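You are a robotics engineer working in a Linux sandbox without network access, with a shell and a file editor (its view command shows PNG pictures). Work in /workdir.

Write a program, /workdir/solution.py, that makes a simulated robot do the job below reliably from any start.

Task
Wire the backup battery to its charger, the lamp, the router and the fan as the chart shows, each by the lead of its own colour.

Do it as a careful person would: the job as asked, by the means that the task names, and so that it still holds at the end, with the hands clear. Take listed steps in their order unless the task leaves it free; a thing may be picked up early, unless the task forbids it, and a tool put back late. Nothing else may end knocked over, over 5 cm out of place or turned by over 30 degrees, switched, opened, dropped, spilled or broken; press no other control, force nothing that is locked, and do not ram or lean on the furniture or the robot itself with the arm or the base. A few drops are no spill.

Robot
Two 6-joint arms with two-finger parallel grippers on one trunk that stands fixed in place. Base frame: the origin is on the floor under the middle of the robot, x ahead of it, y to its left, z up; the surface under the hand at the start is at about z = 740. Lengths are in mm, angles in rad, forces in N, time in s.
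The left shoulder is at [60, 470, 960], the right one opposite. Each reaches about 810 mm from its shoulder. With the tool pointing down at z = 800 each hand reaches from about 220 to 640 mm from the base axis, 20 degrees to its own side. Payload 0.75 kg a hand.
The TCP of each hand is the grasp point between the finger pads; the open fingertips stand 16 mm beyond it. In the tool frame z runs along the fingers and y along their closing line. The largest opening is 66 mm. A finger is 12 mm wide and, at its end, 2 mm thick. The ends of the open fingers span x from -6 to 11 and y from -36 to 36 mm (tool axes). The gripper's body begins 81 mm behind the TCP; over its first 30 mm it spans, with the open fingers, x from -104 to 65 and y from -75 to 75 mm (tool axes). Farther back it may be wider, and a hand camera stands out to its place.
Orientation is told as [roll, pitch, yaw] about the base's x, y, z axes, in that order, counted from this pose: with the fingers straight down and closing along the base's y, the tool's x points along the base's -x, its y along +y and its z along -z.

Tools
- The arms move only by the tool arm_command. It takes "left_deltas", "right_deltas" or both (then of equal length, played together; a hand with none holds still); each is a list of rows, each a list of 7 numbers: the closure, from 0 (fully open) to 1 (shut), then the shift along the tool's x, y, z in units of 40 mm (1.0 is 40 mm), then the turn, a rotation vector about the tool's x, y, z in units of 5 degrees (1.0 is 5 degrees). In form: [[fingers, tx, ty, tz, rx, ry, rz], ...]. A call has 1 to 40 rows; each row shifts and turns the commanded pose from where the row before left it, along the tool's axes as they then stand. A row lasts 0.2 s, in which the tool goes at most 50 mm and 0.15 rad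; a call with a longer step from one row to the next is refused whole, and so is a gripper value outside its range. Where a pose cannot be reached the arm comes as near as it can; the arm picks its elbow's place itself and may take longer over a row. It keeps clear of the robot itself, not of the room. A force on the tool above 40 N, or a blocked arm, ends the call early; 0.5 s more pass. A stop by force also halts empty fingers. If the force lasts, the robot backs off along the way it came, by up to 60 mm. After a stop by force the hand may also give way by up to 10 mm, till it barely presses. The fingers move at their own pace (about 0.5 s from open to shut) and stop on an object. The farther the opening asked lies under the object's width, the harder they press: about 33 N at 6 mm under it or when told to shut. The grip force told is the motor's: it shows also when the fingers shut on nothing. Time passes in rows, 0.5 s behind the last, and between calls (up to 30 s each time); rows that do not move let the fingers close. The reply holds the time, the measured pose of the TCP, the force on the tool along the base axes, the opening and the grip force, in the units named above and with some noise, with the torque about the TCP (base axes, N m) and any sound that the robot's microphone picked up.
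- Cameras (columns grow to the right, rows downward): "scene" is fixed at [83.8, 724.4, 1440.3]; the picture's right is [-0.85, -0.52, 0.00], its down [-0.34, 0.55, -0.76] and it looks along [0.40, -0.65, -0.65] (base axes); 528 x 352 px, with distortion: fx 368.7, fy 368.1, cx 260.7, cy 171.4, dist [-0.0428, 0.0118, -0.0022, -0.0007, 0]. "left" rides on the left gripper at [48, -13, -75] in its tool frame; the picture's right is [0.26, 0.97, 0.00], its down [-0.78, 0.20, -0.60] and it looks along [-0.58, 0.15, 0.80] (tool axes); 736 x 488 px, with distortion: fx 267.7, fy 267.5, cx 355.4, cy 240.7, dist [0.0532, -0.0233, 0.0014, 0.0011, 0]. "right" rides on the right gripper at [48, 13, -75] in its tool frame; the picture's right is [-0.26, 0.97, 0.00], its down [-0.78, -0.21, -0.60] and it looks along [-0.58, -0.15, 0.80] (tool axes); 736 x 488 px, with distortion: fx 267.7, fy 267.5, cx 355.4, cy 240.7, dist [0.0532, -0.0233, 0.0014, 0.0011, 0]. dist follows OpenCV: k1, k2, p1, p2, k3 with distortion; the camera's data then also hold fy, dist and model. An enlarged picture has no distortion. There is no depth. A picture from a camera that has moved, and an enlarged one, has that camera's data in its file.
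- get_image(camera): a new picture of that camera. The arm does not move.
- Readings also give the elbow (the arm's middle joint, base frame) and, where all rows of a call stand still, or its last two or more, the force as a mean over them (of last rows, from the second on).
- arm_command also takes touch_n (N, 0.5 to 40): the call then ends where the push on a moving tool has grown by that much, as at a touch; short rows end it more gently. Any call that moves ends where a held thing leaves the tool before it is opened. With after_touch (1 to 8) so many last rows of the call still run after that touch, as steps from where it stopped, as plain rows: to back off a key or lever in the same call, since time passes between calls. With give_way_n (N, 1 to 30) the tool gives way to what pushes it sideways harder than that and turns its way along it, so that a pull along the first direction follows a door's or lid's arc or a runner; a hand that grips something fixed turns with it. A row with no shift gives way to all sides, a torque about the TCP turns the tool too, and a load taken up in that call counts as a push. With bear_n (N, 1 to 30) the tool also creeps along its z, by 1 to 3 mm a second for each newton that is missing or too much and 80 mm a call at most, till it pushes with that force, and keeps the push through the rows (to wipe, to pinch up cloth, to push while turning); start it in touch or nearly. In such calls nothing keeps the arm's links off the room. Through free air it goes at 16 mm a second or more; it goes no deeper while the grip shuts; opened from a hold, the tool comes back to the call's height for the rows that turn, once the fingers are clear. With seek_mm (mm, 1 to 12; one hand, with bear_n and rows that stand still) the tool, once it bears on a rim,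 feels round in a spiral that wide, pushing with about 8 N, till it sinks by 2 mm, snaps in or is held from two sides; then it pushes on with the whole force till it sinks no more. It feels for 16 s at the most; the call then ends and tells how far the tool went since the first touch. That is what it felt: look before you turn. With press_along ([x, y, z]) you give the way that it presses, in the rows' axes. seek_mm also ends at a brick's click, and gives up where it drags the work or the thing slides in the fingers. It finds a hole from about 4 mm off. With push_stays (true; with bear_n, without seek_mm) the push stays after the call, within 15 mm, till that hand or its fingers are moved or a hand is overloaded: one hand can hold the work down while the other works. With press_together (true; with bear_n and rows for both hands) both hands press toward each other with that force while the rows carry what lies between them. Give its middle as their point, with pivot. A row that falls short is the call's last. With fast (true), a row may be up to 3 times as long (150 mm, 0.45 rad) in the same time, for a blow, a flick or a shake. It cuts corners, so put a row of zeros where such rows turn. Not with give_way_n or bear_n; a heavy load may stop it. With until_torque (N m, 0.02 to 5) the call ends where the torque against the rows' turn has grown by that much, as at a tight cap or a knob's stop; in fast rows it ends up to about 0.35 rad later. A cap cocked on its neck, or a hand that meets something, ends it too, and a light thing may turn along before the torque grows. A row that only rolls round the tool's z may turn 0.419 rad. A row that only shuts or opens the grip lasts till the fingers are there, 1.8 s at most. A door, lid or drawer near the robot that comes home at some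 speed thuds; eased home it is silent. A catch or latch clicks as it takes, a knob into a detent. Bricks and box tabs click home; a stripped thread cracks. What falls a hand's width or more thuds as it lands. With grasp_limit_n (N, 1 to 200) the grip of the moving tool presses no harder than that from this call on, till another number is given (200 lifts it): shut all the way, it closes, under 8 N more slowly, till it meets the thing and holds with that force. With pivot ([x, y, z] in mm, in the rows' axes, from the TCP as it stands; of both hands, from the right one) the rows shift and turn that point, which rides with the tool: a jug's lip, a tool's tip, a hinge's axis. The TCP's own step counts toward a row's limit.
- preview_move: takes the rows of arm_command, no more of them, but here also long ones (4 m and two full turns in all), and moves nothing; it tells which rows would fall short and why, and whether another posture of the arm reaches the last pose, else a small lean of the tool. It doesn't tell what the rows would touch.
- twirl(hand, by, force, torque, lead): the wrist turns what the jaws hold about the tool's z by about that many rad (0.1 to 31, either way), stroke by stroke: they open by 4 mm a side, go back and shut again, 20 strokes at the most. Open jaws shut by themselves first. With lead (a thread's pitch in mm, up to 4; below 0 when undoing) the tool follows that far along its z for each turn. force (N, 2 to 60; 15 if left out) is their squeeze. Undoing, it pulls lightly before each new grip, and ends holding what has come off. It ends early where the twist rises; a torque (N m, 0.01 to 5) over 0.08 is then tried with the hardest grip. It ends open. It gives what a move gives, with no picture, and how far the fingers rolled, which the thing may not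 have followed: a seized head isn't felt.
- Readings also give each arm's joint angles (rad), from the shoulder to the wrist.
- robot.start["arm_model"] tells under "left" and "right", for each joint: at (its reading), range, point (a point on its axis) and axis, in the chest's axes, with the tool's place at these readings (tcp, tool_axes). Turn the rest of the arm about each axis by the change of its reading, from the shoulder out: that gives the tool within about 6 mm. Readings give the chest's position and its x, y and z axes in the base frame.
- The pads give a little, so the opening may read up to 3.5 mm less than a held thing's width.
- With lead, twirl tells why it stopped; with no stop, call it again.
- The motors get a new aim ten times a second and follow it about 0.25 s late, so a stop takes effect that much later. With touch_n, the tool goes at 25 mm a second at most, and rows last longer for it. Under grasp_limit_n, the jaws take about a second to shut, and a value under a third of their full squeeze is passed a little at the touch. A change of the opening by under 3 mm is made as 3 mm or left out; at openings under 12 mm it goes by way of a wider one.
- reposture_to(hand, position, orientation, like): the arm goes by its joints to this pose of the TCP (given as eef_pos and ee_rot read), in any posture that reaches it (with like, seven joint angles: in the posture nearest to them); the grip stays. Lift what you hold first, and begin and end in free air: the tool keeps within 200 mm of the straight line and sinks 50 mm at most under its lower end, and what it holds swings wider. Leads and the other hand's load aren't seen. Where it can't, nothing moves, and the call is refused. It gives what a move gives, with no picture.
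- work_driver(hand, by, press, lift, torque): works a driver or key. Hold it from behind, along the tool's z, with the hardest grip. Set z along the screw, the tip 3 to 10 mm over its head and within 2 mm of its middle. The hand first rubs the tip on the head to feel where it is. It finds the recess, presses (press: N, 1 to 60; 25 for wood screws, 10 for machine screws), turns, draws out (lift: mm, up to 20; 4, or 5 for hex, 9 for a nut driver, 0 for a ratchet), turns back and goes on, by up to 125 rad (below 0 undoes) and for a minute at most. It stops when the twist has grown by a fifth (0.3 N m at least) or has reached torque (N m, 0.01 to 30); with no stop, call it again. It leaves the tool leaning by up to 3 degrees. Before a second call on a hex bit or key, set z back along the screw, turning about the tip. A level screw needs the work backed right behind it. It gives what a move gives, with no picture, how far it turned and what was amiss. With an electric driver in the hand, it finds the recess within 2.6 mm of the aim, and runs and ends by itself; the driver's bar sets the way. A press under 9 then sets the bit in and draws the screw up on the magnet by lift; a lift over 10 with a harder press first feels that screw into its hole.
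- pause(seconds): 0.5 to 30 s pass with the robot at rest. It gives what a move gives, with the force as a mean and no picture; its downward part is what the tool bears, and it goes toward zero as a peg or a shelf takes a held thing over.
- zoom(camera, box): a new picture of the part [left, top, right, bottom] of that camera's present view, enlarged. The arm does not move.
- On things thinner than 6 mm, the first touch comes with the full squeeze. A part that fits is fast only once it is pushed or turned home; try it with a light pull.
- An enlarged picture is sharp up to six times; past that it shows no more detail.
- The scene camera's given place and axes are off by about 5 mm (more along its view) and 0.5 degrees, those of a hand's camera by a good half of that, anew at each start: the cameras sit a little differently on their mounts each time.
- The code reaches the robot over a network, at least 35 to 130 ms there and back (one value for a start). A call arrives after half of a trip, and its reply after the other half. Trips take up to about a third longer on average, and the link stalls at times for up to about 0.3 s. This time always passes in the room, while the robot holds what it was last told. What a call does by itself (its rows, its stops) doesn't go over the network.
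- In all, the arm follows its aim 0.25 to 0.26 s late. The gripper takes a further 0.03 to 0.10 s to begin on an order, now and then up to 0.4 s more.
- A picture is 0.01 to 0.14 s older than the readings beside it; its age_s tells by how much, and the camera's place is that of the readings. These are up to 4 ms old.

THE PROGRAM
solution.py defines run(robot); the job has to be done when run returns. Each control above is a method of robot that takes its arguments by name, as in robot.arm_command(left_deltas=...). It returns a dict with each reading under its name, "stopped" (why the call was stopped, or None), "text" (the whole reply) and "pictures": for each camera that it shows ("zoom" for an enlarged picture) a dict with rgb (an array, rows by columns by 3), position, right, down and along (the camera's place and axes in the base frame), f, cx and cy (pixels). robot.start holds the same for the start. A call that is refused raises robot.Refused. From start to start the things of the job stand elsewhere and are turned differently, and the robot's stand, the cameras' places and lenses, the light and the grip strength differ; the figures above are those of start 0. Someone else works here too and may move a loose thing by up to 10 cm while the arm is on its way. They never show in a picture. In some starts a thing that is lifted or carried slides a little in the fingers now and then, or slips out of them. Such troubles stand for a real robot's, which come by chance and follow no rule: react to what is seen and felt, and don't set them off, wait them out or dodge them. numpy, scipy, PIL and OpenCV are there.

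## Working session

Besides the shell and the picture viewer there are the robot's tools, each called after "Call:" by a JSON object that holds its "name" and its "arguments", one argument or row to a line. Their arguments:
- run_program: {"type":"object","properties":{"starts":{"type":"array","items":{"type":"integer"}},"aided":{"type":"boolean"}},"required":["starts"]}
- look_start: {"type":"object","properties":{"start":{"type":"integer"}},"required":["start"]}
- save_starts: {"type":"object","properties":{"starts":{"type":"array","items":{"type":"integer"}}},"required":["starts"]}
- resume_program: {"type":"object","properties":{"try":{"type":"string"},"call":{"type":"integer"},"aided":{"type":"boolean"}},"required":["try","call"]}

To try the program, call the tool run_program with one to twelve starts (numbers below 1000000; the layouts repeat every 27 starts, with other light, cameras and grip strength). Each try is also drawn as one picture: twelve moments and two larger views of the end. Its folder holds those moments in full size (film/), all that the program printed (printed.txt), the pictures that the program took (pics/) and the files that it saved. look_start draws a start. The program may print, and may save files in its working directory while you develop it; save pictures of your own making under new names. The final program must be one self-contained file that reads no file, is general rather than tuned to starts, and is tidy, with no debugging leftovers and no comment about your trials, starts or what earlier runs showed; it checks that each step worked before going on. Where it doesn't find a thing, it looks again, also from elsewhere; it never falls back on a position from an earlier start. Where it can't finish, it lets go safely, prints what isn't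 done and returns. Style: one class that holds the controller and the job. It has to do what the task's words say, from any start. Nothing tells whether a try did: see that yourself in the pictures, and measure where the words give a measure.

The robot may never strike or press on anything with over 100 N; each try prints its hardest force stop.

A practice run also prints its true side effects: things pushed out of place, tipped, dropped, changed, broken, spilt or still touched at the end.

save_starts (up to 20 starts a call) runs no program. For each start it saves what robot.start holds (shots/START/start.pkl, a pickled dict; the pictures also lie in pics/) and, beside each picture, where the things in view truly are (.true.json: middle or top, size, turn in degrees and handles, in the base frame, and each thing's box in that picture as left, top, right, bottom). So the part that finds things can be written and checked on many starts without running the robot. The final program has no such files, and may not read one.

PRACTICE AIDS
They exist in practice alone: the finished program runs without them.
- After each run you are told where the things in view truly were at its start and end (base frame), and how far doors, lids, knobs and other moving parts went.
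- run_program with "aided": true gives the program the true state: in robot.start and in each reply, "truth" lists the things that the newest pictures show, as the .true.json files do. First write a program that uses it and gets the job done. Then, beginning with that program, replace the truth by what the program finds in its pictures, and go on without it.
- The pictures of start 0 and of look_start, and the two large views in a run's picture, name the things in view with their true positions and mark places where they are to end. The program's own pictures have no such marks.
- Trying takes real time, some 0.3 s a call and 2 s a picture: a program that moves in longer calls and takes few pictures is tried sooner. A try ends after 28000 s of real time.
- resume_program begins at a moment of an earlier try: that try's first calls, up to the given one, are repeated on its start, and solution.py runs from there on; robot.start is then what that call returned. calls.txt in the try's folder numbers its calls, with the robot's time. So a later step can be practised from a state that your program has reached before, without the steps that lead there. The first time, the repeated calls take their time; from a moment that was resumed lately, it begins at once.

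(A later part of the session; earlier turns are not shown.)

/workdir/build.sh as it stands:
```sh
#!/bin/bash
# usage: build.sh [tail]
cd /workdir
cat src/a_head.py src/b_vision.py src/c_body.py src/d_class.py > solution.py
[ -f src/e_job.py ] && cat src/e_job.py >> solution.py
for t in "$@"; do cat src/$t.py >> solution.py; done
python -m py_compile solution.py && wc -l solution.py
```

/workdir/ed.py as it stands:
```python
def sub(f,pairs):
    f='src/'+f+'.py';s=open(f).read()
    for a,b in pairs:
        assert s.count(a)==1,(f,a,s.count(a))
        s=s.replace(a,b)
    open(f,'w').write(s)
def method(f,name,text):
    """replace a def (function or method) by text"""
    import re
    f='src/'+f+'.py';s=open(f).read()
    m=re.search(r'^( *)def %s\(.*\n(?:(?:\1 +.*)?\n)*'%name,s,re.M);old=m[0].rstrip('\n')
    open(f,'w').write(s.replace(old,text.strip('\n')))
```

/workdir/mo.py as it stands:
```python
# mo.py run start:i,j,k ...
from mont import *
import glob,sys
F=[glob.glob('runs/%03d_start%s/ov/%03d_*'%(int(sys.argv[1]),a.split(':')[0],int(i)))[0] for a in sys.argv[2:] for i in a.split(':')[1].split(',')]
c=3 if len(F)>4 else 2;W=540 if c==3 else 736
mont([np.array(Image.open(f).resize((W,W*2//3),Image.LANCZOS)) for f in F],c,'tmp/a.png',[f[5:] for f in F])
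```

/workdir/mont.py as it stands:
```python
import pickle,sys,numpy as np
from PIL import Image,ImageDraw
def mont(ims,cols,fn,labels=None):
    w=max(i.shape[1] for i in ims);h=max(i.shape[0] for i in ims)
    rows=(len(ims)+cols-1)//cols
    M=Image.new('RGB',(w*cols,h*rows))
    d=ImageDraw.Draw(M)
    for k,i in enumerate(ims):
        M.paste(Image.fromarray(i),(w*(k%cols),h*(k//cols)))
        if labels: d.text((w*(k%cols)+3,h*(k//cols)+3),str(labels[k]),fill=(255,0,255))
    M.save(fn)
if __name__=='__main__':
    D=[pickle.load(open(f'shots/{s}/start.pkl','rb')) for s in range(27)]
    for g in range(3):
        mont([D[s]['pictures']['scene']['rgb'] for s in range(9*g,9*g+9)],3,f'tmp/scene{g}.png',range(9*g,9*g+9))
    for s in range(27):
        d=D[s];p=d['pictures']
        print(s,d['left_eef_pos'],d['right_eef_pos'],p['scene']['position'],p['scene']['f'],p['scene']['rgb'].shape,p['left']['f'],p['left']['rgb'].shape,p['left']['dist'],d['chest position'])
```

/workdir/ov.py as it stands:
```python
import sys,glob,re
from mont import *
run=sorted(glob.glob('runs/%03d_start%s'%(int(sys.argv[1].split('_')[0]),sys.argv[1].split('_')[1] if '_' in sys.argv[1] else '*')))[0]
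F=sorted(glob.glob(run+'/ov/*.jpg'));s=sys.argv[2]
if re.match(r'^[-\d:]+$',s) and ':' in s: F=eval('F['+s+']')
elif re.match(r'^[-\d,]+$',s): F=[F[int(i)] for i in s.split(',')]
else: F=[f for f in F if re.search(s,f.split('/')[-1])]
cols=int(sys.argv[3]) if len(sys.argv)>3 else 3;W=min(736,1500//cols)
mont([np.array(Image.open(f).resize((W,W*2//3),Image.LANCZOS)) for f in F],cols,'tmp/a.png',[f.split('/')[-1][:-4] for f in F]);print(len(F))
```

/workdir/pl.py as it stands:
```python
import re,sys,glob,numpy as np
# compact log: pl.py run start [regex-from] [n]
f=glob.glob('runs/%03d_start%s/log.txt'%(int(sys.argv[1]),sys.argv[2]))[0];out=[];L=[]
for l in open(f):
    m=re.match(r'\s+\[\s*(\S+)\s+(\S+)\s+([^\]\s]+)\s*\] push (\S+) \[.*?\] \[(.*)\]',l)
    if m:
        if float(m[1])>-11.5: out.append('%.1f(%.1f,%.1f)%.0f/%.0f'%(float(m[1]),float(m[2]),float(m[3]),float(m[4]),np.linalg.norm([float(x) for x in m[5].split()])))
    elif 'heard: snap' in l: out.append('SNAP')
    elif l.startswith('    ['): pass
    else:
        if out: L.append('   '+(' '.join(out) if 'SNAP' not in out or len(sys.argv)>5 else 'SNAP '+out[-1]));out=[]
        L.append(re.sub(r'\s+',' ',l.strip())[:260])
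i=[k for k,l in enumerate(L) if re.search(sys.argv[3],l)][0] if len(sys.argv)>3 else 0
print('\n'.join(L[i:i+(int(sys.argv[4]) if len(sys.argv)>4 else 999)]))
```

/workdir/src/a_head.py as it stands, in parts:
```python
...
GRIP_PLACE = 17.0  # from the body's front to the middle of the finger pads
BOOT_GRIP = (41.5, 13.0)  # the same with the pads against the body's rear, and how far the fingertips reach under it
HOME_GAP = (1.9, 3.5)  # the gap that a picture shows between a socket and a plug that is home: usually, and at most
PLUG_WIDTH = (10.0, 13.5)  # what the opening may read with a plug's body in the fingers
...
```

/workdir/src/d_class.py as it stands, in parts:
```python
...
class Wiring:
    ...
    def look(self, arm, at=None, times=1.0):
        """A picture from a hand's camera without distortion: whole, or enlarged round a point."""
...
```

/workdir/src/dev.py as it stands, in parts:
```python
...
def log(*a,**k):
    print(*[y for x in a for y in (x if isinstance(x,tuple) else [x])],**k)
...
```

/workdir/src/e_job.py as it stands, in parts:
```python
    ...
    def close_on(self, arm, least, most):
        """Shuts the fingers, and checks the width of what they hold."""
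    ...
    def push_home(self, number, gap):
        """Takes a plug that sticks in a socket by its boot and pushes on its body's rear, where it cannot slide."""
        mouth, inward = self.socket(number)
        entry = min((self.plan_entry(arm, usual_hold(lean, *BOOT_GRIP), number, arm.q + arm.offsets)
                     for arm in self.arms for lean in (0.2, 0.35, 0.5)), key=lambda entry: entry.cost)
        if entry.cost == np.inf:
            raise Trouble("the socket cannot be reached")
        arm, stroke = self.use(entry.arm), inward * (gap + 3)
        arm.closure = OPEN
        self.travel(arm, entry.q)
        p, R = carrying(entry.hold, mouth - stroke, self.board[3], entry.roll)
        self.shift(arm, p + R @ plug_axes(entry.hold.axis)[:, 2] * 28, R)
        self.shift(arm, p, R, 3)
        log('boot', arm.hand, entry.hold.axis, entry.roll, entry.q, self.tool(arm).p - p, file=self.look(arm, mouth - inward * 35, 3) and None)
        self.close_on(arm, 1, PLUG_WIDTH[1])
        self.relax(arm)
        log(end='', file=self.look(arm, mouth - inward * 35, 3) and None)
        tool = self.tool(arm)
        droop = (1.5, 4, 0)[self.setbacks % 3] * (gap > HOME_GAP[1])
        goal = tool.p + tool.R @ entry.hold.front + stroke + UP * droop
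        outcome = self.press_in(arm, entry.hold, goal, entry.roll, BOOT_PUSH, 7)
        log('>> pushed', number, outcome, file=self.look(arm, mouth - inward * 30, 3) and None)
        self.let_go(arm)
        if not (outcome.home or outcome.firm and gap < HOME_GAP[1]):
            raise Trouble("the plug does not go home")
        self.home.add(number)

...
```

Call:
{"name": "run_program", "arguments": {
  "starts": [25,11,10]
}}

```text
start 25: the program ran to its end; ended at 559 s after 347 calls; force stops 2, the hardest at 40 N; side effects: none; picture: runs/025_start25/film.png
truly, at the start (base frame, mm): red lead middle [314.0, 173.0, 742.0]; red plug middle [451.0, 309.0, 746.0], turned -98.0 degrees; red plug middle [405.0, 3.0, 746.0], turned -98.0 degrees; yellow lead middle [432.0, 191.0, 743.0]; yellow plug middle [530.0, 270.0, 746.0], turned -100.0 degrees; yellow plug middle [496.0, 83.0, 746.0], turned -100.0 degrees; white lead middle [323.0, -228.0, 743.0]; white plug middle [440.0, -275.0, 746.0], turned -63.0 degrees; white plug middle [353.0, -106.0, 746.0], turned -63.0 degrees; blue lead middle [311.0, -222.0, 742.0]; blue plug middle [442.0, -364.0, 746.0], turned -84.0 degrees; blue plug middle [410.0, -56.0, 746.0], turned -84.0 degrees
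truly, at the end (base frame, mm): red lead middle [435.0, 141.0, 763.0]; red plug middle [566.0, 273.0, 782.0], turned -95.0 degrees; red plug middle [543.0, 2.0, 782.0], turned -95.0 degrees; yellow lead middle [464.0, 47.0, 769.0]; yellow plug middle [555.0, 134.0, 781.0], turned -100.0 degrees; yellow plug middle [538.0, -50.0, 782.0], turned -95.0 degrees; white lead middle [323.0, -228.0, 743.0]; white plug middle [440.0, -275.0, 746.0], turned -63.0 degrees; white plug middle [353.0, -106.0, 746.0], turned -63.0 degrees; blue lead middle [311.0, -222.0, 742.0]; blue plug middle [442.0, -364.0, 746.0], turned -84.0 degrees; blue plug middle [410.0, -56.0, 746.0], turned -84.0 degrees
   >> t=142 stopped in row 3 (left hand): the force on the tool passed
   >> t=143 stopped in row 3 (left hand): the force on the tool passed
>> miss 0 namespace(home=False, inside=np.True_, firm=np.False_)
>> pushed 0 namespace(home=True, inside=np.True_, firm=np.False_)
The yellow lead: another lead is caught in the fingers.
>> miss 3 namespace(home=False, inside=np.True_, firm=np.False_)
>> pushed 3 namespace(home=True, inside=np.True_, firm=np.False_)
>> miss 1 namespace(home=False, inside=np.True_, firm=np.False_)
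>> pushed 1 namespace(home=False, inside=np.False_, firm=np.False_)
The yellow lead: the plug does not go home.
>> pushed 1 namespace(home=True, inside=np.True_, firm=np.False_)
DONE {0, 1, 2, 3}

start 11: the program ran to its end; ended at 443 s after 294 calls; force stops 0; side effects: none; picture: runs/025_start11/film.png
truly, at the start (base frame, mm): red lead middle [308.0, 203.0, 742.0]; red plug middle [384.0, 380.0, 746.0], turned -76.0 degrees; red plug middle [457.0, 79.0, 746.0], turned -76.0 degrees; yellow lead middle [354.0, 220.0, 743.0]; yellow plug middle [409.0, 333.0, 746.0], turned -75.0 degrees; yellow plug middle [458.0, 149.0, 746.0], turned -75.0 degrees; white lead middle [363.0, -251.0, 743.0]; white plug middle [448.0, -344.0, 746.0], turned -88.0 degrees; white plug middle [443.0, -154.0, 746.0], turned -88.0 degrees; blue lead middle [295.0, -265.0, 742.0]; blue plug middle [445.0, -387.0, 746.0], turned -76.0 degrees; blue plug middle [368.0, -87.0, 746.0], turned -76.0 degrees
truly, at the end (base frame, mm): red lead middle [371.0, 212.0, 755.0]; red plug middle [492.0, 349.0, 782.0], turned -90.0 degrees; red plug middle [490.0, 77.0, 781.0], turned -91.0 degrees; yellow lead middle [409.0, 118.0, 768.0]; yellow plug middle [491.0, 209.0, 782.0], turned -91.0 degrees; yellow plug middle [491.0, 25.0, 782.0], turned -89.0 degrees; white lead middle [363.0, -251.0, 743.0]; white plug middle [448.0, -344.0, 746.0], turned -88.0 degrees; white plug middle [443.0, -154.0, 746.0], turned -88.0 degrees; blue lead middle [295.0, -265.0, 742.0]; blue plug middle [445.0, -387.0, 746.0], turned -76.0 degrees; blue plug middle [368.0, -87.0, 746.0], turned -76.0 degrees
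>> miss 0 namespace(home=False, inside=np.True_, firm=np.False_)
>> pushed 0 namespace(home=True, inside=np.True_, firm=np.False_)
>> miss 1 namespace(home=False, inside=np.True_, firm=np.False_)
>> pushed 1 namespace(home=True, inside=np.True_, firm=np.False_)
>> miss 3 namespace(home=False, inside=np.True_, firm=np.False_)
>> pushed 3 namespace(home=True, inside=np.True_, firm=np.False_)
DONE {0, 1, 2, 3}

start 10: the program ran to its end; ended at 551 s after 361 calls; force stops 0; side effects: none; picture: runs/025_start10/film.png
truly, at the start (base frame, mm): red lead middle [341.0, 249.0, 742.0]; red plug middle [450.0, 410.0, 746.0], turned -87.0 degrees; red plug middle [464.0, 100.0, 746.0], turned -85.0 degrees; yellow lead middle [297.0, 167.0, 744.0]; yellow plug middle [414.0, 200.0, 746.0], turned -127.0 degrees; yellow plug middle [314.0, 38.0, 746.0], turned -126.0 degrees; white lead middle [282.0, -187.0, 743.0]; white plug middle [353.0, -290.0, 746.0], turned -96.0 degrees; white plug middle [375.0, -102.0, 746.0], turned -97.0 degrees; blue lead middle [263.0, -181.0, 742.0]; blue plug middle [355.0, -351.0, 746.0], turned -98.0 degrees; blue plug middle [400.0, -44.0, 746.0], turned -98.0 degrees
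truly, at the end (base frame, mm): red lead middle [404.0, 233.0, 755.0]; red plug middle [537.0, 358.0, 782.0], turned -96.0 degrees; red plug middle [510.0, 87.0, 781.0], turned -95.0 degrees; yellow lead middle [431.0, 133.0, 769.0]; yellow plug middle [523.0, 219.0, 782.0], turned -96.0 degrees; yellow plug middle [504.0, 36.0, 782.0], turned -95.0 degrees; white lead middle [282.0, -187.0, 743.0]; white plug middle [353.0, -290.0, 746.0], turned -96.0 degrees; white plug middle [375.0, -102.0, 746.0], turned -97.0 degrees; blue lead middle [263.0, -181.0, 742.0]; blue plug middle [355.0, -351.0, 746.0], turned -98.0 degrees; blue plug middle [400.0, -44.0, 746.0], turned -98.0 degrees
>> miss 2 namespace(home=False, inside=np.True_, firm=np.False_)
>> pushed 2 namespace(home=True, inside=np.True_, firm=np.False_)
>> miss 0 namespace(home=False, inside=np.True_, firm=np.False_)
>> pushed 0 namespace(home=True, inside=np.True_, firm=np.False_)
>> miss 3 namespace(home=False, inside=np.False_, firm=np.False_)
>> miss 3 namespace(home=False, inside=np.True_, firm=np.False_)
>> pushed 3 namespace(home=True, inside=np.True_, firm=np.False_)
>> miss 1 namespace(home=False, inside=np.True_, firm=np.False_)
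>> pushed 1 namespace(home=True, inside=np.True_, firm=np.False_)
DONE {0, 1, 2, 3}
```

```bash
cd /workdir && for s in 25 11 10; do echo "--- $s"; python pl.py 25 $s '==' 999 1 | grep -E -A2 '^boot|^seen' | grep -v '^--' | cut -c1-260; done; python ov.py 25_25 push_home
```

```text
--- 25
seen 0 1.0 3.6
seen 0 1.0 3.7
seen 0 0.99 3.7
boot left [-0.94 0. 0.34] 0.0 [ 0.48 0.44 1.9 -0.28 0.49 0.61] [-1.4 0.68 -0.96]
grip 1.7 33.6
   -6.5(-0.4,-1.4)0/16 -6.4(-0.2,-2.0)2/11 SNAP -5.0(-1.6,-1.5)4/11 -4.5(-0.1,-1.6)5/19
seen 3 0.99 2.8
seen 3 1.0 2.6
boot right [-0.88 0. 0.48] 0.19999999999999996 [ 0.94 0.72 1.43 -0.57 0.64 1.49] [-0.23 0.33 -2.85]
grip 4.8 32.9
   -5.7(-0.2,-0.7)0/13 -5.6(-0.0,-1.4)2/18 -5.5(-0.1,-1.7)5/17 -5.5(-0.1,-1.7)7/21 -5.2(-0.2,-1.6)9/13 -5.0(-0.1,-1.5)11/15 SNAP -3.7(-0.5,-0.9)14/14 -3.3(-0.3,-0.9)14/29
seen 1 0.99 3.7
seen 1 0.99 3.6
seen 1 0.99 3.6
boot left [-0.94 0. 0.34] -0.6000000000000001 [ 0.55 0.55 1.86 1.21 0.35 -0.52] [ 0.61 0.8 -0.49]
grip 4.5 32.9
   -6.5(0.0,-4.0)0/13 -6.5(-0.3,-3.9)2/15 -6.4(-0.3,-3.9)5/13 -6.4(-0.1,-4.0)7/16
seen 1 0.99 3.4
seen 1 0.97 3.3
seen 1 0.99 3.4
boot left [-0.94 0. 0.34] -0.6000000000000001 [ 0.55 0.55 1.86 1.21 0.35 -0.52] [-0.61 0.44 -0.94]
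grip 1.4 33.2
   -6.0(-1.6,0.3)0/16 -6.1(-1.6,-0.2)2/18 -5.8(-2.2,-0.3)4/15 -5.8(-2.3,-0.6)6/19 -5.4(-3.0,-0.3)9/19 -5.5(-2.1,-0.9)11/26 -5.3(-2.5,-0.6)13/28 SNAP -4.4(-2.3,-0.2)16/26 -3.3(-2.0,0.4)17/26
--- 11
seen 0 1.0 4.7
seen 0 1.0 4.8
seen 0 0.94 4.8
boot left [-0.94 0. 0.34] 0.0 [ 0.42 0.22 2.26 -0.4 0.36 0.77] [-0.96 -0.81 -0.01]
grip 3.6 28.1
   -7.8(0.0,-1.4)0/8 -7.7(0.1,-1.4)2/13 -7.8(0.2,-1.6)5/12 -7.7(0.1,-1.7)7/16 -7.6(0.1,-1.6)10/23 -7.4(0.4,-1.6)12/22 -7.4(0.4,-1.6)14/29 -6.5(0.5,-1.2)16/25 SNAP -4.7(0.3,-0.2)18/26 -3.4(0.2,0.4)18/35
seen 1 1.0 5.3
seen 1 1.0 5.4
seen 1 1.0 5.3
boot left [-0.88 0. 0.48] 0.6000000000000001 [ 0.98 0.64 1.69 -0.83 1.16 1.29] [ 0.08 -0.72 -0.96]
grip 5.3 28.1
   -8.2(-0.0,-1.4)0/14 -8.3(-0.1,-1.5)2/14 -7.8(-0.8,-1.0)5/20 -7.6(-0.9,-0.7)7/18 -7.6(-1.1,-0.7)9/19 -7.3(-0.9,-0.7)11/22 SNAP -3.6(0.2,0.7)13/16 -3.1(0.2,0.8)11/27
seen 3 1.0 2.7
seen 3 1.0 2.7
seen 3 1.0 2.9
boot left [-0.88 0. 0.48] -0.19999999999999996 [ 1.03 0.68 1.49 -0.58 0.61 1.49] [ 0.58 -1.22 -0.12]
grip 5.3 28.5
   -5.7(0.0,-0.1)0/9 -5.4(-0.5,-1.4)2/20 -5.4(-0.8,-1.6)4/22 -5.4(-0.8,-1.7)7/17 -5.5(-1.0,-1.7)9/16 -5.5(-1.1,-1.9)12/18 -5.4(-1.1,-1.8)14/17 -5.4(-1.0,-1.8)16/26 SNAP -4.0(-0.2,-1.4)19/23 -2.9(0.2,-1.2)20/32
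--- 10
seen 2 0.97 5.6
seen 2 0.96 5.7
seen 2 0.97 5.5
boot left [-0.88 0. 0.48] 0.0 [ 0.93 0.59 1.67 -0.64 0.64 1.32] [-1.65 2.07 -2.46]
grip 1.7 33.0
   -8.1(-0.9,-1.4)0/6 -7.5(-0.5,-1.2)2/10 -7.5(-0.8,-1.2)4/15 -7.3(-0.6,-1.2)6/12 -7.1(-0.5,-1.2)8/21 -6.9(0.0,-1.0)10/22 -6.8(0.0,-0.9)12/21 -6.7(0.0,-0.8)15/22 -6.7(-0.4,-0.7)17/33 SNAP -3.4(0.0,2.1)19/31 -3.2(-1.4,1.5)18/35
seen 0 0.97 5.3
seen 0 1.0 5.4
seen 0 1.0 5.1
boot left [-0.94 0. 0.34] 0.0 [ 0.28 0.29 2.16 -0.19 0.35 0.35] [ 0.1 0.47 -0.25]
grip 4.4 32.7
   -8.3(0.2,-1.5)0/10 -8.2(0.2,-1.4)2/12 -8.2(0.4,-1.4)5/14 -8.2(0.3,-1.4)7/19 -8.2(0.1,-1.5)9/19 -8.1(0.2,-1.5)12/24 -7.9(0.0,-1.3)14/24 -7.4(0.3,-1.3)16/25 -6.5(0.1,-0.8)18/27 SNAP -5.0(0.0,-0.5)19/29 -4.5(-0.1,-0.3)20/38
seen 3 1.0 5.3
seen 3 1.0 5.2
seen 3 0.99 5.0
boot left [-0.88 0. 0.48] -0.09999999999999998 [ 0.98 0.66 1.54 -0.57 0.62 1.33] [ 0.37 -0.48 1.12]
grip 4.6 32.9
   -8.2(0.3,-1.0)0/17 -8.2(0.0,-1.1)2/19 -8.1(0.2,-1.2)5/22 -8.1(0.1,-1.2)7/18 -8.1(0.2,-1.2)9/28 -8.0(-0.3,-1.3)12/31 -7.6(-1.3,-0.9)14/19 -7.6(-1.5,-0.8)16/27 SNAP -5.2(-1.4,0.5)18/22 -4.8(-1.1,0.7)18/29
seen 1 0.99 3.4
seen 1 0.99 3.4
seen 1 0.99 3.3
boot left [-0.88 0. 0.48] 0.6000000000000001 [ 0.89 0.61 1.78 -0.93 1.03 1.25] [-1.25 -1.26 -1.35]
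grip 1.5 33.0
   -6.2(0.6,-1.2)0/15 -6.0(0.6,-1.5)2/16 -5.8(0.1,-1.6)4/22 -5.7(0.1,-1.5)6/19 -5.6(0.3,-0.9)9/24 -5.5(0.1,-0.9)11/23 -5.5(0.0,-0.9)13/26 SNAP -3.4(0.1,0.0)16/25 -3.0(0.2,0.3)16/36
12
```

View /workdir/tmp/a.png

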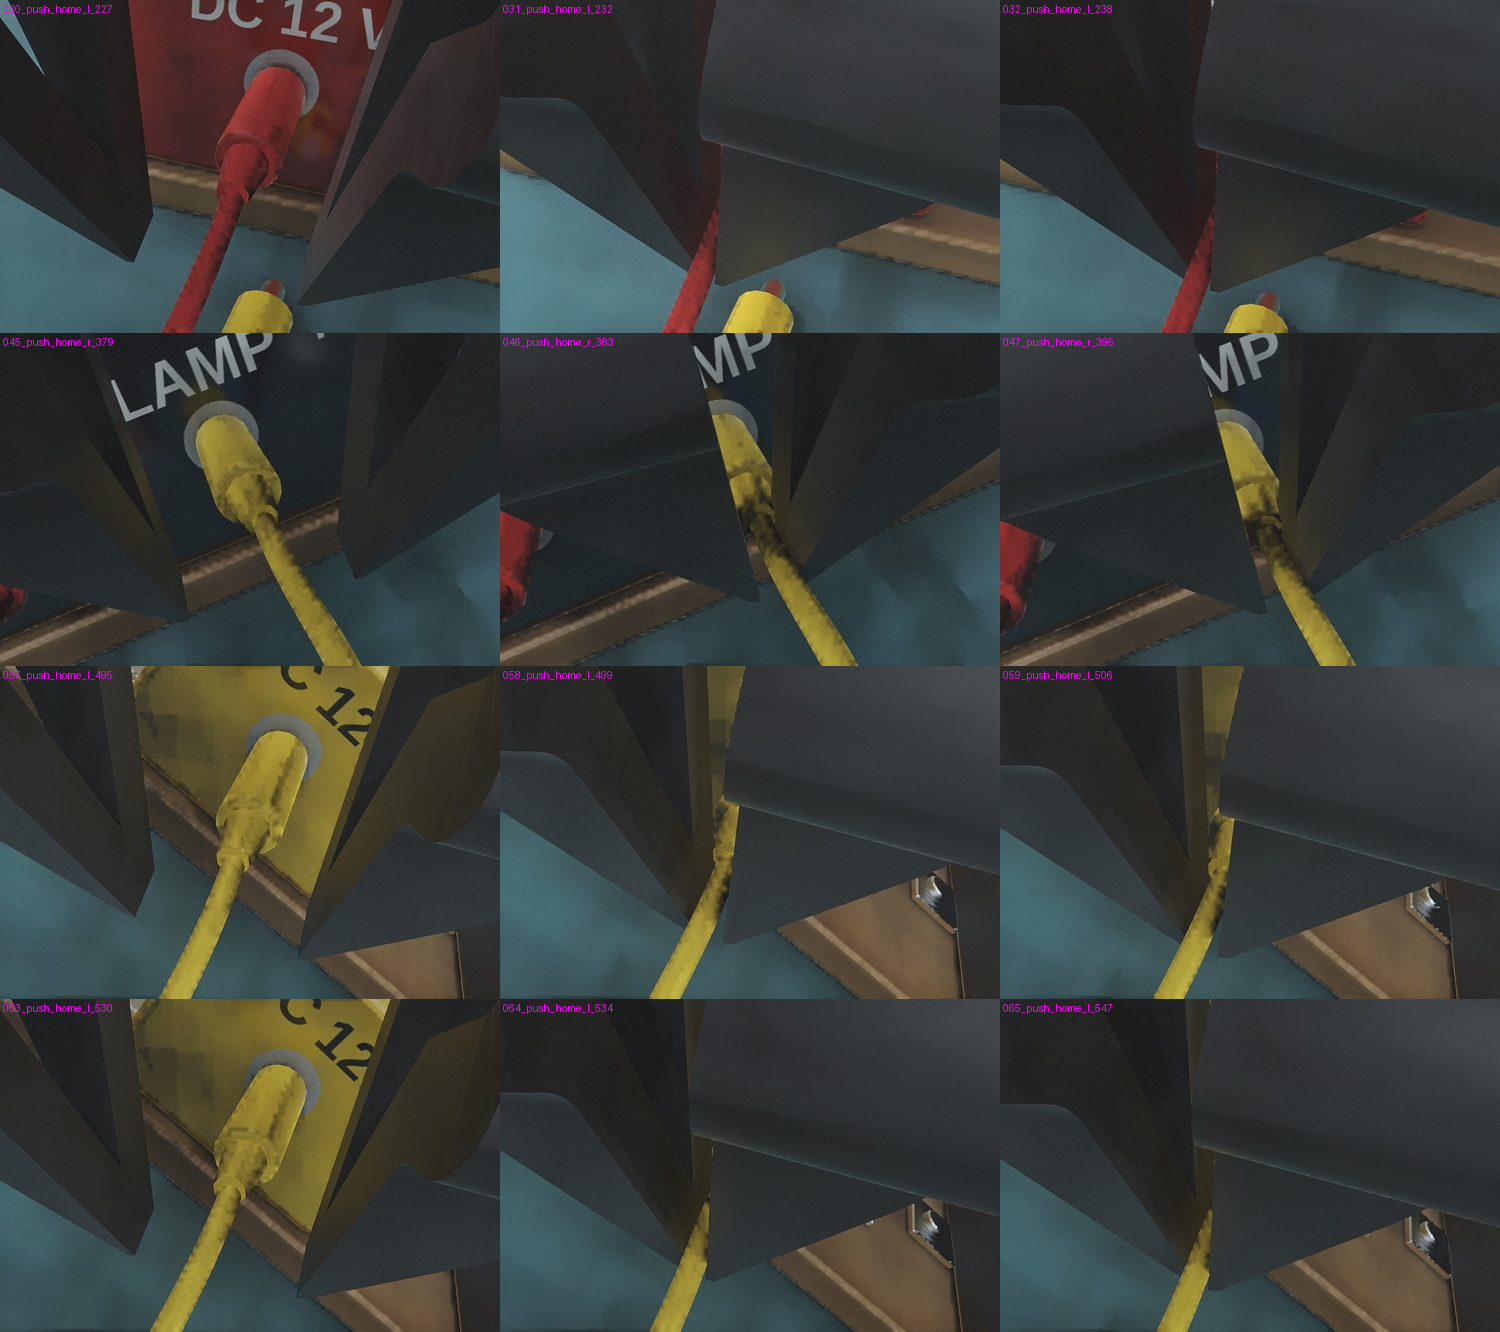

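```bash
cd /workdir && python - <<'E'
from ed import *
sub('a_head',[("BOOT_GRIP = (41.5, 13.0)","BOOT_GRIP = (39.5, 13.0)")])
sub('e_job',[("(1.5, 4, 0)[","(1.5, 2.5, 0)["),("self.close_on(arm, 1, PLUG_WIDTH[1])","self.close_on(arm, 0.5, PLUG_WIDTH[1])"),
("        log(end='', file=self.look(arm, mouth - inward * 35, 3) and None)\n","")])
E
./build.sh dev
```

```text
1347 solution.py
```

Call:
{"name": "run_program", "arguments": {
  "starts": [25,14,26,27,30,33,36,39,43,44,49,51]
}}

```text
start 25: the program ran to its end; ended at 735 s after 447 calls; force stops 1, the hardest at 40 N; side effects: none; picture: runs/026_start25/film.png
truly, at the start (base frame, mm): red lead middle [314.0, 173.0, 742.0]; red plug middle [451.0, 309.0, 746.0], turned -98.0 degrees; red plug middle [405.0, 3.0, 746.0], turned -98.0 degrees; yellow lead middle [432.0, 191.0, 743.0]; yellow plug middle [530.0, 270.0, 746.0], turned -100.0 degrees; yellow plug middle [496.0, 83.0, 746.0], turned -100.0 degrees; white lead middle [323.0, -228.0, 743.0]; white plug middle [440.0, -275.0, 746.0], turned -63.0 degrees; white plug middle [353.0, -106.0, 746.0], turned -63.0 degrees; blue lead middle [311.0, -222.0, 742.0]; blue plug middle [442.0, -364.0, 746.0], turned -84.0 degrees; blue plug middle [410.0, -56.0, 746.0], turned -84.0 degrees
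truly, at the end (base frame, mm): red lead middle [436.0, 141.0, 764.0]; red plug middle [567.0, 273.0, 782.0], turned -96.0 degrees; red plug middle [543.0, 2.0, 781.0], turned -95.0 degrees; yellow lead middle [464.0, 46.0, 770.0]; yellow plug middle [555.0, 133.0, 781.0], turned -96.0 degrees; yellow plug middle [539.0, -50.0, 782.0], turned -95.0 degrees; white lead middle [445.0, -187.0, 765.0]; white plug middle [518.0, -287.0, 782.0], turned -94.0 degrees; white plug middle [534.0, -101.0, 782.0], turned -95.0 degrees; blue lead middle [398.0, -276.0, 756.0]; blue plug middle [506.0, -424.0, 782.0], turned -95.0 degrees; blue plug middle [530.0, -153.0, 782.0], turned -95.0 degrees
The yellow lead: another lead is caught in the fingers.
   >> t=321 stopped in row 5 (left hand): the force on the tool passed
All four leads are plugged in.

start 14: the program ran to its end; ended at 711 s after 434 calls; force stops 0; side effects: none; picture: runs/026_start14/film.png
truly, at the start (base frame, mm): red lead middle [347.0, 218.0, 743.0]; red plug middle [471.0, 362.0, 746.0], turned -92.0 degrees; red plug middle [451.0, 58.0, 746.0], turned -94.0 degrees; yellow lead middle [348.0, 224.0, 744.0]; yellow plug middle [451.0, 288.0, 746.0], turned -108.0 degrees; yellow plug middle [405.0, 106.0, 746.0], turned -112.0 degrees; white lead middle [306.0, -191.0, 743.0]; white plug middle [360.0, -304.0, 746.0], turned -106.0 degrees; white plug middle [411.0, -121.0, 746.0], turned -106.0 degrees; blue lead middle [287.0, -152.0, 743.0]; blue plug middle [452.0, -275.0, 746.0], turned -75.0 degrees; blue plug middle [372.0, 24.0, 746.0], turned -75.0 degrees
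truly, at the end (base frame, mm): red lead middle [405.0, 201.0, 756.0]; red plug middle [501.0, 352.0, 782.0], turned -90.0 degrees; red plug middle [502.0, 80.0, 782.0], turned -89.0 degrees; yellow lead middle [422.0, 124.0, 763.0]; yellow plug middle [502.0, 212.0, 782.0], turned -90.0 degrees; yellow plug middle [503.0, 28.0, 782.0], turned -90.0 degrees; white lead middle [427.0, -130.0, 764.0]; white plug middle [504.0, -210.0, 782.0], turned -90.0 degrees; white plug middle [503.0, -24.0, 782.0], turned -89.0 degrees; blue lead middle [401.0, -162.0, 763.0]; blue plug middle [505.0, -347.0, 782.0], turned 89.0 degrees; blue plug middle [503.0, -75.0, 782.0], turned -90.0 degrees
All four leads are plugged in.

start 26: the program ran to its end; ended at 715 s after 439 calls; force stops 0; side effects: none; picture: runs/026_start26/film.png
truly, at the start (base frame, mm): red lead middle [308.0, 280.0, 742.0]; red plug middle [473.0, 380.0, 746.0], turned -112.0 degrees; red plug middle [357.0, 93.0, 746.0], turned -112.0 degrees; yellow lead middle [384.0, 209.0, 743.0]; yellow plug middle [452.0, 315.0, 746.0], turned -81.0 degrees; yellow plug middle [480.0, 127.0, 746.0], turned -81.0 degrees; white lead middle [338.0, -290.0, 743.0]; white plug middle [451.0, -344.0, 746.0], turned -66.0 degrees; white plug middle [375.0, -170.0, 746.0], turned -66.0 degrees; blue lead middle [319.0, -273.0, 742.0]; blue plug middle [424.0, -435.0, 746.0], turned -94.0 degrees; blue plug middle [444.0, -126.0, 746.0], turned -94.0 degrees
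truly, at the end (base frame, mm): red lead middle [408.0, 202.0, 752.0]; red plug middle [531.0, 339.0, 782.0], turned -93.0 degrees; red plug middle [518.0, 67.0, 781.0], turned -93.0 degrees; yellow lead middle [437.0, 110.0, 769.0]; yellow plug middle [525.0, 199.0, 782.0], turned -93.0 degrees; yellow plug middle [516.0, 15.0, 782.0], turned -93.0 degrees; white lead middle [427.0, -125.0, 768.0]; white plug middle [505.0, -222.0, 782.0], turned -93.0 degrees; white plug middle [513.0, -37.0, 782.0], turned -93.0 degrees; blue lead middle [384.0, -223.0, 755.0]; blue plug middle [498.0, -361.0, 782.0], turned -92.0 degrees; blue plug middle [511.0, -89.0, 782.0], turned -93.0 degrees
The white lead: its cord lies where no hand can take it.
All four leads are plugged in.

start 27: the program ran to its end; ended at 677 s after 430 calls; force stops 0; side effects: none; picture: runs/026_start27/film.png
truly, at the start (base frame, mm): red lead middle [292.0, 312.0, 742.0]; red plug middle [421.0, 456.0, 746.0], turned -95.0 degrees; red plug middle [393.0, 147.0, 746.0], turned -95.0 degrees; yellow lead middle [353.0, 338.0, 743.0]; yellow plug middle [464.0, 399.0, 746.0], turned -110.0 degrees; yellow plug middle [398.0, 220.0, 746.0], turned -110.0 degrees; white lead middle [362.0, -144.0, 743.0]; white plug middle [417.0, -257.0, 746.0], turned -105.0 degrees; white plug middle [467.0, -74.0, 746.0], turned -105.0 degrees; blue lead middle [345.0, -153.0, 742.0]; blue plug middle [492.0, -279.0, 746.0], turned -77.0 degrees; blue plug middle [425.0, 23.0, 746.0], turned -78.0 degrees
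truly, at the end (base frame, mm): red lead middle [412.0, 295.0, 756.0]; red plug middle [525.0, 435.0, 782.0], turned -88.0 degrees; red plug middle [533.0, 163.0, 782.0], turned -88.0 degrees; yellow lead middle [450.0, 200.0, 768.0]; yellow plug middle [529.0, 295.0, 782.0], turned -89.0 degrees; yellow plug middle [535.0, 111.0, 782.0], turned -88.0 degrees; white lead middle [457.0, -37.0, 765.0]; white plug middle [542.0, -127.0, 782.0], turned -88.0 degrees; white plug middle [536.0, 59.0, 781.0], turned -89.0 degrees; blue lead middle [421.0, -137.0, 756.0]; blue plug middle [538.0, 7.0, 781.0], turned -88.0 degrees
All four leads are plugged in.

start 30: the program ran to its end; ended at 694 s after 441 calls; force stops 0; side effects: none; picture: runs/026_start30/film.png
truly, at the start (base frame, mm): red lead middle [306.0, 176.0, 743.0]; red plug middle [414.0, 347.0, 746.0], turned -84.0 degrees; red plug middle [448.0, 39.0, 746.0], turned -84.0 degrees; yellow lead middle [261.0, 145.0, 743.0]; yellow plug middle [366.0, 216.0, 746.0], turned -105.0 degrees; yellow plug middle [316.0, 32.0, 746.0], turned -105.0 degrees; white lead middle [273.0, -83.0, 744.0]; white plug middle [306.0, -203.0, 746.0], turned -114.0 degrees; white plug middle [391.0, -31.0, 746.0], turned -113.0 degrees; blue lead middle [250.0, -234.0, 742.0]; blue plug middle [379.0, -393.0, 746.0], turned -96.0 degrees; blue plug middle [362.0, -86.0, 746.0], turned -87.0 degrees
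truly, at the end (base frame, mm): red lead middle [400.0, 210.0, 757.0]; red plug middle [517.0, 324.0, 782.0], turned -97.0 degrees; red plug middle [488.0, 53.0, 782.0], turned -95.0 degrees; yellow lead middle [412.0, 107.0, 764.0]; yellow plug middle [503.0, 185.0, 782.0], turned -97.0 degrees; yellow plug middle [483.0, 2.0, 781.0], turned -97.0 degrees; white lead middle [386.0, -133.0, 766.0]; white plug middle [457.0, -235.0, 782.0], turned -96.0 degrees; white plug middle [477.0, -50.0, 782.0], turned -97.0 degrees; blue lead middle [336.0, -227.0, 755.0]; blue plug middle [443.0, -372.0, 782.0], turned -96.0 degrees; blue plug middle [472.0, -102.0, 781.0], turned -96.0 degrees
All four leads are plugged in.

start 33: the program ran to its end; ended at 743 s after 464 calls; force stops 0; side effects: none; picture: runs/026_start33/film.png
truly, at the start (base frame, mm): red lead middle [326.0, 338.0, 743.0]; red plug middle [423.0, 503.0, 746.0], turned -83.0 degrees; red plug middle [456.0, 195.0, 746.0], turned -84.0 degrees; yellow lead middle [290.0, 302.0, 743.0]; yellow plug middle [393.0, 376.0, 746.0], turned -100.0 degrees; yellow plug middle [351.0, 197.0, 747.0], turned -99.0 degrees; white lead middle [366.0, 4.0, 743.0]; white plug middle [445.0, -94.0, 746.0], turned -92.0 degrees; white plug middle [452.0, 96.0, 746.0], turned -92.0 degrees; blue lead middle [332.0, -193.0, 743.0]; blue plug middle [478.0, -320.0, 746.0], turned -78.0 degrees; blue plug middle [412.0, -17.0, 747.0], turned -78.0 degrees
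truly, at the end (base frame, mm): red lead middle [359.0, 303.0, 756.0]; red plug middle [461.0, 454.0, 782.0], turned -84.0 degrees; red plug middle [489.0, 183.0, 782.0], turned -84.0 degrees; yellow lead middle [403.0, 214.0, 766.0]; yellow plug middle [476.0, 314.0, 781.0], turned -85.0 degrees; yellow plug middle [495.0, 132.0, 782.0], turned -84.0 degrees; white lead middle [428.0, -21.0, 767.0]; white plug middle [519.0, -105.0, 782.0], turned -84.0 degrees; white plug middle [500.0, 80.0, 782.0], turned -84.0 degrees; blue lead middle [399.0, -122.0, 756.0]; blue plug middle [534.0, -242.0, 782.0], turned -84.0 degrees; blue plug middle [505.0, 28.0, 781.0], turned -83.0 degrees
>> miss 1 namespace(home=False, inside=np.False_, firm=np.False_)
All four leads are plugged in.

start 36: the program ran to its end; ended at 733 s after 461 calls; force stops 1, the hardest at 40 N; side effects: none; picture: runs/026_start36/film.png
truly, at the start (base frame, mm): red lead middle [351.0, -1.0, 742.0]; red plug middle [457.0, 162.0, 746.0], turned -80.0 degrees; red plug middle [481.0, -144.0, 746.0], turned -91.0 degrees; yellow lead middle [358.0, 49.0, 743.0]; yellow plug middle [451.0, 126.0, 746.0], turned -102.0 degrees; yellow plug middle [429.0, -57.0, 746.0], turned -100.0 degrees; white lead middle [387.0, -294.0, 743.0]; white plug middle [445.0, -406.0, 746.0], turned -104.0 degrees; white plug middle [490.0, -221.0, 746.0], turned -104.0 degrees; blue lead middle [330.0, -359.0, 742.0]; blue plug middle [473.0, -490.0, 746.0], turned -79.0 degrees; blue plug middle [415.0, -185.0, 746.0], turned -79.0 degrees
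truly, at the end (base frame, mm): red lead middle [448.0, 106.0, 759.0]; red plug middle [553.0, 235.0, 782.0], turned -94.0 degrees; red plug middle [537.0, -37.0, 781.0], turned -92.0 degrees; yellow lead middle [456.0, 7.0, 767.0]; yellow plug middle [545.0, 94.0, 781.0], turned -94.0 degrees; yellow plug middle [534.0, -89.0, 781.0], turned -93.0 degrees; white lead middle [445.0, -229.0, 765.0]; white plug middle [521.0, -327.0, 782.0], turned -93.0 degrees; white plug middle [532.0, -141.0, 782.0], turned -94.0 degrees; blue lead middle [400.0, -323.0, 754.0]; blue plug middle [513.0, -464.0, 782.0], turned -93.0 degrees; blue plug middle [528.0, -192.0, 782.0], turned -94.0 degrees
   >> t=686 stopped in row 5 (right hand): the force on the tool passe
All four leads are plugged in.

start 39: the program did not end by itself; ended at 597 s after 389 calls; force stops 0; side effects: cut blue lead a is still touched; picture: runs/026_start39/film.png
truly, at the start (base frame, mm): red lead middle [280.0, 226.0, 743.0]; red plug middle [366.0, 374.0, 746.0], turned -82.0 degrees; red plug middle [411.0, 67.0, 746.0], turned -82.0 degrees; yellow lead middle [240.0, 265.0, 743.0]; yellow plug middle [359.0, 303.0, 746.0], turned -121.0 degrees; yellow plug middle [261.0, 141.0, 747.0], turned -121.0 degrees; white lead middle [345.0, -87.0, 743.0]; white plug middle [390.0, -205.0, 746.0], turned -110.0 degrees; white plug middle [455.0, -26.0, 746.0], turned -110.0 degrees; blue lead middle [318.0, -137.0, 742.0]; blue plug middle [445.0, -282.0, 746.0], turned -85.0 degrees; blue plug middle [421.0, 26.0, 746.0], turned -85.0 degrees
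truly, at the end (base frame, mm): red lead middle [365.0, 330.0, 757.0]; red plug middle [464.0, 453.0, 782.0], turned -85.0 degrees; red plug middle [488.0, 182.0, 782.0], turned -85.0 degrees; yellow lead middle [401.0, 214.0, 768.0]; yellow plug middle [476.0, 314.0, 782.0], turned -86.0 degrees; yellow plug middle [492.0, 130.0, 782.0], turned -85.0 degrees; white lead middle [423.0, -22.0, 767.0]; white plug middle [513.0, -107.0, 781.0], turned -85.0 degrees; white plug middle [497.0, 78.0, 782.0], turned -85.0 degrees; blue lead middle [326.0, -131.0, 754.0]; blue plug middle [462.0, -252.0, 803.0], turned -85.0 degrees; blue plug middle [420.0, 27.0, 747.0], turned -87.0 degrees

start 43: the program ran to its end; ended at 721 s after 450 calls; force stops 0; side effects: none; picture: runs/026_start43/film.png
truly, at the start (base frame, mm): red lead middle [252.0, 213.0, 742.0]; red plug middle [359.0, 376.0, 746.0], turned -85.0 degrees; red plug middle [378.0, 66.0, 746.0], turned -83.0 degrees; yellow lead middle [234.0, 149.0, 744.0]; yellow plug middle [354.0, 188.0, 746.0], turned -121.0 degrees; yellow plug middle [256.0, 25.0, 746.0], turned -121.0 degrees; white lead middle [319.0, -85.0, 743.0]; white plug middle [361.0, -204.0, 746.0], turned -112.0 degrees; white plug middle [431.0, -27.0, 746.0], turned -112.0 degrees; blue lead middle [283.0, -267.0, 743.0]; blue plug middle [406.0, -416.0, 746.0], turned -87.0 degrees; blue plug middle [390.0, -107.0, 746.0], turned -87.0 degrees
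truly, at the end (base frame, mm): red lead middle [368.0, 218.0, 756.0]; red plug middle [489.0, 354.0, 782.0], turned -91.0 degrees; red plug middle [486.0, 82.0, 782.0], turned -91.0 degrees; yellow lead middle [402.0, 127.0, 770.0]; yellow plug middle [487.0, 214.0, 782.0], turned -91.0 degrees; yellow plug middle [485.0, 29.0, 782.0], turned -90.0 degrees; white lead middle [403.0, -115.0, 762.0]; white plug middle [483.0, -208.0, 781.0], turned -91.0 degrees; white plug middle [485.0, -22.0, 781.0], turned -91.0 degrees; blue lead middle [362.0, -209.0, 755.0]; blue plug middle [481.0, -347.0, 781.0], turned -90.0 degrees; blue plug middle [484.0, -74.0, 781.0], turned -91.0 degrees
All four leads are plugged in.

start 44: the program ran to its end; ended at 672 s after 412 calls; force stops 0; side effects: none; picture: runs/026_start44/film.png
truly, at the start (base frame, mm): red lead middle [349.0, 321.0, 742.0]; red plug middle [479.0, 464.0, 746.0], turned -96.0 degrees; red plug middle [447.0, 155.0, 746.0], turned -96.0 degrees; yellow lead middle [364.0, 324.0, 743.0]; yellow plug middle [456.0, 410.0, 746.0], turned -96.0 degrees; yellow plug middle [435.0, 221.0, 746.0], turned -96.0 degrees; white lead middle [380.0, -144.0, 743.0]; white plug middle [486.0, -212.0, 746.0], turned -74.0 degrees; white plug middle [433.0, -30.0, 746.0], turned -74.0 degrees; blue lead middle [299.0, -79.0, 742.0]; blue plug middle [387.0, -251.0, 746.0], turned -100.0 degrees; blue plug middle [439.0, 54.0, 746.0], turned -100.0 degrees
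truly, at the end (base frame, mm): red lead middle [428.0, 290.0, 754.0]; red plug middle [543.0, 435.0, 781.0], turned -89.0 degrees; red plug middle [549.0, 163.0, 782.0], turned -89.0 degrees; yellow lead middle [466.0, 202.0, 768.0]; yellow plug middle [546.0, 295.0, 782.0], turned -89.0 degrees; yellow plug middle [550.0, 111.0, 782.0], turned -89.0 degrees; white lead middle [472.0, -37.0, 764.0]; white plug middle [555.0, -127.0, 781.0], turned -89.0 degrees; white plug middle [551.0, 59.0, 782.0], turned -89.0 degrees; blue lead middle [434.0, -136.0, 755.0]; blue plug middle [559.0, -265.0, 782.0], turned -89.0 degrees; blue plug middle [552.0, 7.0, 781.0], turned -89.0 degrees
All four leads are plugged in.

start 49: the program ran to its end; ended at 709 s after 435 calls; force stops 1, the hardest at 40 N; side effects: none; picture: runs/026_start49/film.png
truly, at the start (base frame, mm): red lead middle [306.0, 292.0, 742.0]; red plug middle [437.0, 435.0, 746.0], turned -95.0 degrees; red plug middle [407.0, 127.0, 746.0], turned -95.0 degrees; yellow lead middle [307.0, 284.0, 743.0]; yellow plug middle [410.0, 356.0, 746.0], turned -105.0 degrees; yellow plug middle [362.0, 172.0, 746.0], turned -104.0 degrees; white lead middle [343.0, -154.0, 743.0]; white plug middle [380.0, -274.0, 746.0], turned -114.0 degrees; white plug middle [458.0, -101.0, 746.0], turned -114.0 degrees; blue lead middle [291.0, -173.0, 742.0]; blue plug middle [418.0, -318.0, 746.0], turned -85.0 degrees; blue plug middle [393.0, -9.0, 746.0], turned -85.0 degrees
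truly, at the end (base frame, mm): red lead middle [385.0, 262.0, 754.0]; red plug middle [494.0, 409.0, 782.0], turned -87.0 degrees; yellow lead middle [424.0, 171.0, 768.0]; yellow plug middle [502.0, 269.0, 781.0], turned -87.0 degrees; yellow plug middle [512.0, 85.0, 782.0], turned -87.0 degrees; white lead middle [439.0, -65.0, 767.0]; white plug middle [526.0, -152.0, 782.0], turned -87.0 degrees; white plug middle [515.0, 33.0, 782.0], turned -87.0 degrees; blue lead middle [406.0, -164.0, 756.0]; blue plug middle [534.0, -290.0, 782.0], turned -87.0 degrees; blue plug middle [518.0, -18.0, 781.0], turned -87.0 degrees
   >> t=665 stopped in row 3 (right hand): the force on the tool passe
All four leads are plugged in.

start 51: the program ran to its end; ended at 689 s after 427 calls; force stops 0; side effects: none; picture: runs/026_start51/film.png
truly, at the start (base frame, mm): red lead middle [259.0, 172.0, 742.0]; red plug middle [328.0, 352.0, 746.0], turned -74.0 degrees; red plug middle [412.0, 54.0, 746.0], turned -74.0 degrees; yellow lead middle [314.0, 250.0, 743.0]; yellow plug middle [419.0, 319.0, 746.0], turned -105.0 degrees; yellow plug middle [368.0, 136.0, 746.0], turned -105.0 degrees; white lead middle [267.0, -170.0, 743.0]; white plug middle [320.0, -288.0, 746.0], turned -111.0 degrees; white plug middle [368.0, -115.0, 746.0], turned -116.0 degrees; blue lead middle [262.0, -181.0, 742.0]; blue plug middle [330.0, -366.0, 746.0], turned -112.0 degrees; blue plug middle [416.0, -69.0, 746.0], turned -103.0 degrees
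truly, at the end (base frame, mm): red lead middle [384.0, 226.0, 755.0]; red plug middle [516.0, 349.0, 782.0], turned -96.0 degrees; red plug middle [486.0, 78.0, 782.0], turned -96.0 degrees; yellow lead middle [408.0, 126.0, 767.0]; yellow plug middle [501.0, 210.0, 781.0], turned -97.0 degrees; yellow plug middle [481.0, 26.0, 781.0], turned -95.0 degrees; white lead middle [383.0, -108.0, 768.0]; white plug middle [454.0, -210.0, 781.0], turned -96.0 degrees; white plug middle [475.0, -25.0, 782.0], turned -96.0 degrees; blue lead middle [335.0, -195.0, 755.0]; blue plug middle [439.0, -347.0, 782.0], turned -97.0 degrees; blue plug middle [469.0, -76.0, 782.0], turned -97.0 degrees
All four leads are plugged in.
```

```bash
cd /workdir; ls -la runs/026_start39; tail -30 runs/026_start39/printed.txt; tail -4 runs/026_start39/calls.txt | cut -c1-400; df -h /workdir /tmp | cat; free -g; du -sh runs
```

```text
total 1444
drwxr-xr-x  4 agent agent    4096 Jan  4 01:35 .
drwxr-xr-x 76 agent agent    4096 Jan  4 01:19 ..
-rw-r--r--  1 agent agent    8940 Jan  1  1970 calls.txt
drwxr-xr-x  2 agent agent    4096 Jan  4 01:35 film
-rw-r--r--  1 agent agent 1375756 Jan  1  1970 film.png
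drwxr-xr-x  2 agent agent    4096 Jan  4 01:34 pics
-rw-r--r--  1 agent agent       0 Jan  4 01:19 printed.txt
-rw-r--r--  1 agent agent   71708 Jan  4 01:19 solution.py
386 594.2 s arm_command
387 594.3 s zoom
388 596.3 s arm_command
389 596.7 s zoom
Filesystem      Size  Used Avail Use% Mounted on
/dev/vda        252G  5.6G   76G   7% /
/dev/vda        252G  5.6G   76G   7% /
               total        used        free      shared  buff/cache   available
Mem:               3           0           3           0           0           3
Swap:              0           0           0
4.1G	runs
```

```bash
cd /workdir && F=$(ls runs/026_start14/ov | grep gap_at | head -1 | cut -c1-3); G=$(ls runs/026_start27/ov | grep gap_at | head -1 | cut -c1-3); H=$(ls runs/026_start49/ov | grep gap_at | sed -n 6p | cut -c1-3); python mo.py 26 14:$F 27:$G 49:$H; python pl.py 26 26 'cord lies' 12 | cut -c1-170; grep -c '^haul [lr]' runs/026*/log.txt | tr '\n' ' '; grep -h '^seen' runs/026*/log.txt | awk '{print $4}' | sort -n | tr '\n' ' '
```

```text
The white lead: its cord lies where no hand can take it.
== 4 white right t 454.9 [ 393.38 -139.4 747.2 ] [ 0.97 -0.24 -0.01] 0.55 11.4 [ 1.04 0.51 1.81 -0.76 0.82 1.82]
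hover [ 391.23 -138.39 747.36] moved [-2.16 0.97 0.36] 0.93
down [2.49 2.22 1.79 1.42 1.46]
cross [-37. 3.] -20 [ 2.4 -0.17 1.81] skew 0.0
grip 11.3 32.3
held [-5.33 1.65 21.23] change [-6.37 1.65 -2.35] [ 1. -0.01 -0.03] 0.89
entry 1.0 0.2 [ 0.97 0.71 1.46 -0.7 0.62 1.58]
held [-5.26 1.65 21.09] change [-0.14 0.01 0.08] [ 1. -0. -0.] 0.86
ring [0.79 0.32 0.06] 1.0 0.79
   SNAP -2.0(-0.1,0.2)10/32
== 7 blue right t 531.4 [ 439.04 -435.17 745.87] [ 1. -0.07 -0.01] 0.65 8.7 [ 0.19 0.16 2.52 0.75 -0.23 -0.52]
runs/026_start14/log.txt:1 runs/026_start25/log.txt:0 runs/026_start26/log.txt:0 runs/026_start27/log.txt:0 runs/026_start30/log.txt:1 runs/026_start33/log.txt:0 runs/026_start36/log.txt:1 runs/026_start43/log.txt:0 runs/026_start44/log.txt:0 runs/026_start49/log.txt:0 runs/026_start51/log.txt:0 -1.2 -0.3 -0.1 -0.1 -0.0 -0.0 0.0 0.0 0.1 0.1 0.2 0.2 0.2 0.2 0.2 0.2 0.2 0.3 0.3 0.3 0.3 0.3 0.3 0.3 0.3 0.3 0.3 0.3 0.3 0.3 0.3 0.3 0.3 0.3 0.4 0.4 0.4 0.4 0.4 0.4 0.5 0.5 0.5 0.5 0.5 0.5 0.5 0.5 0.5 0.5 0.5 0.5 0.6 0.6 0.6 0.6 0.6 0.6 0.6 0.7 0.7 0.7 0.7 0.7 0.7 0.7 0.7 0.7 0.7 0.7 0.8 0.8 0.8 0.8 0.8 0.8 0.8 0.8 0.9 0.9 0.9 0.9 0.9 0.9 1.0 1.1 1.5 1.8 
```

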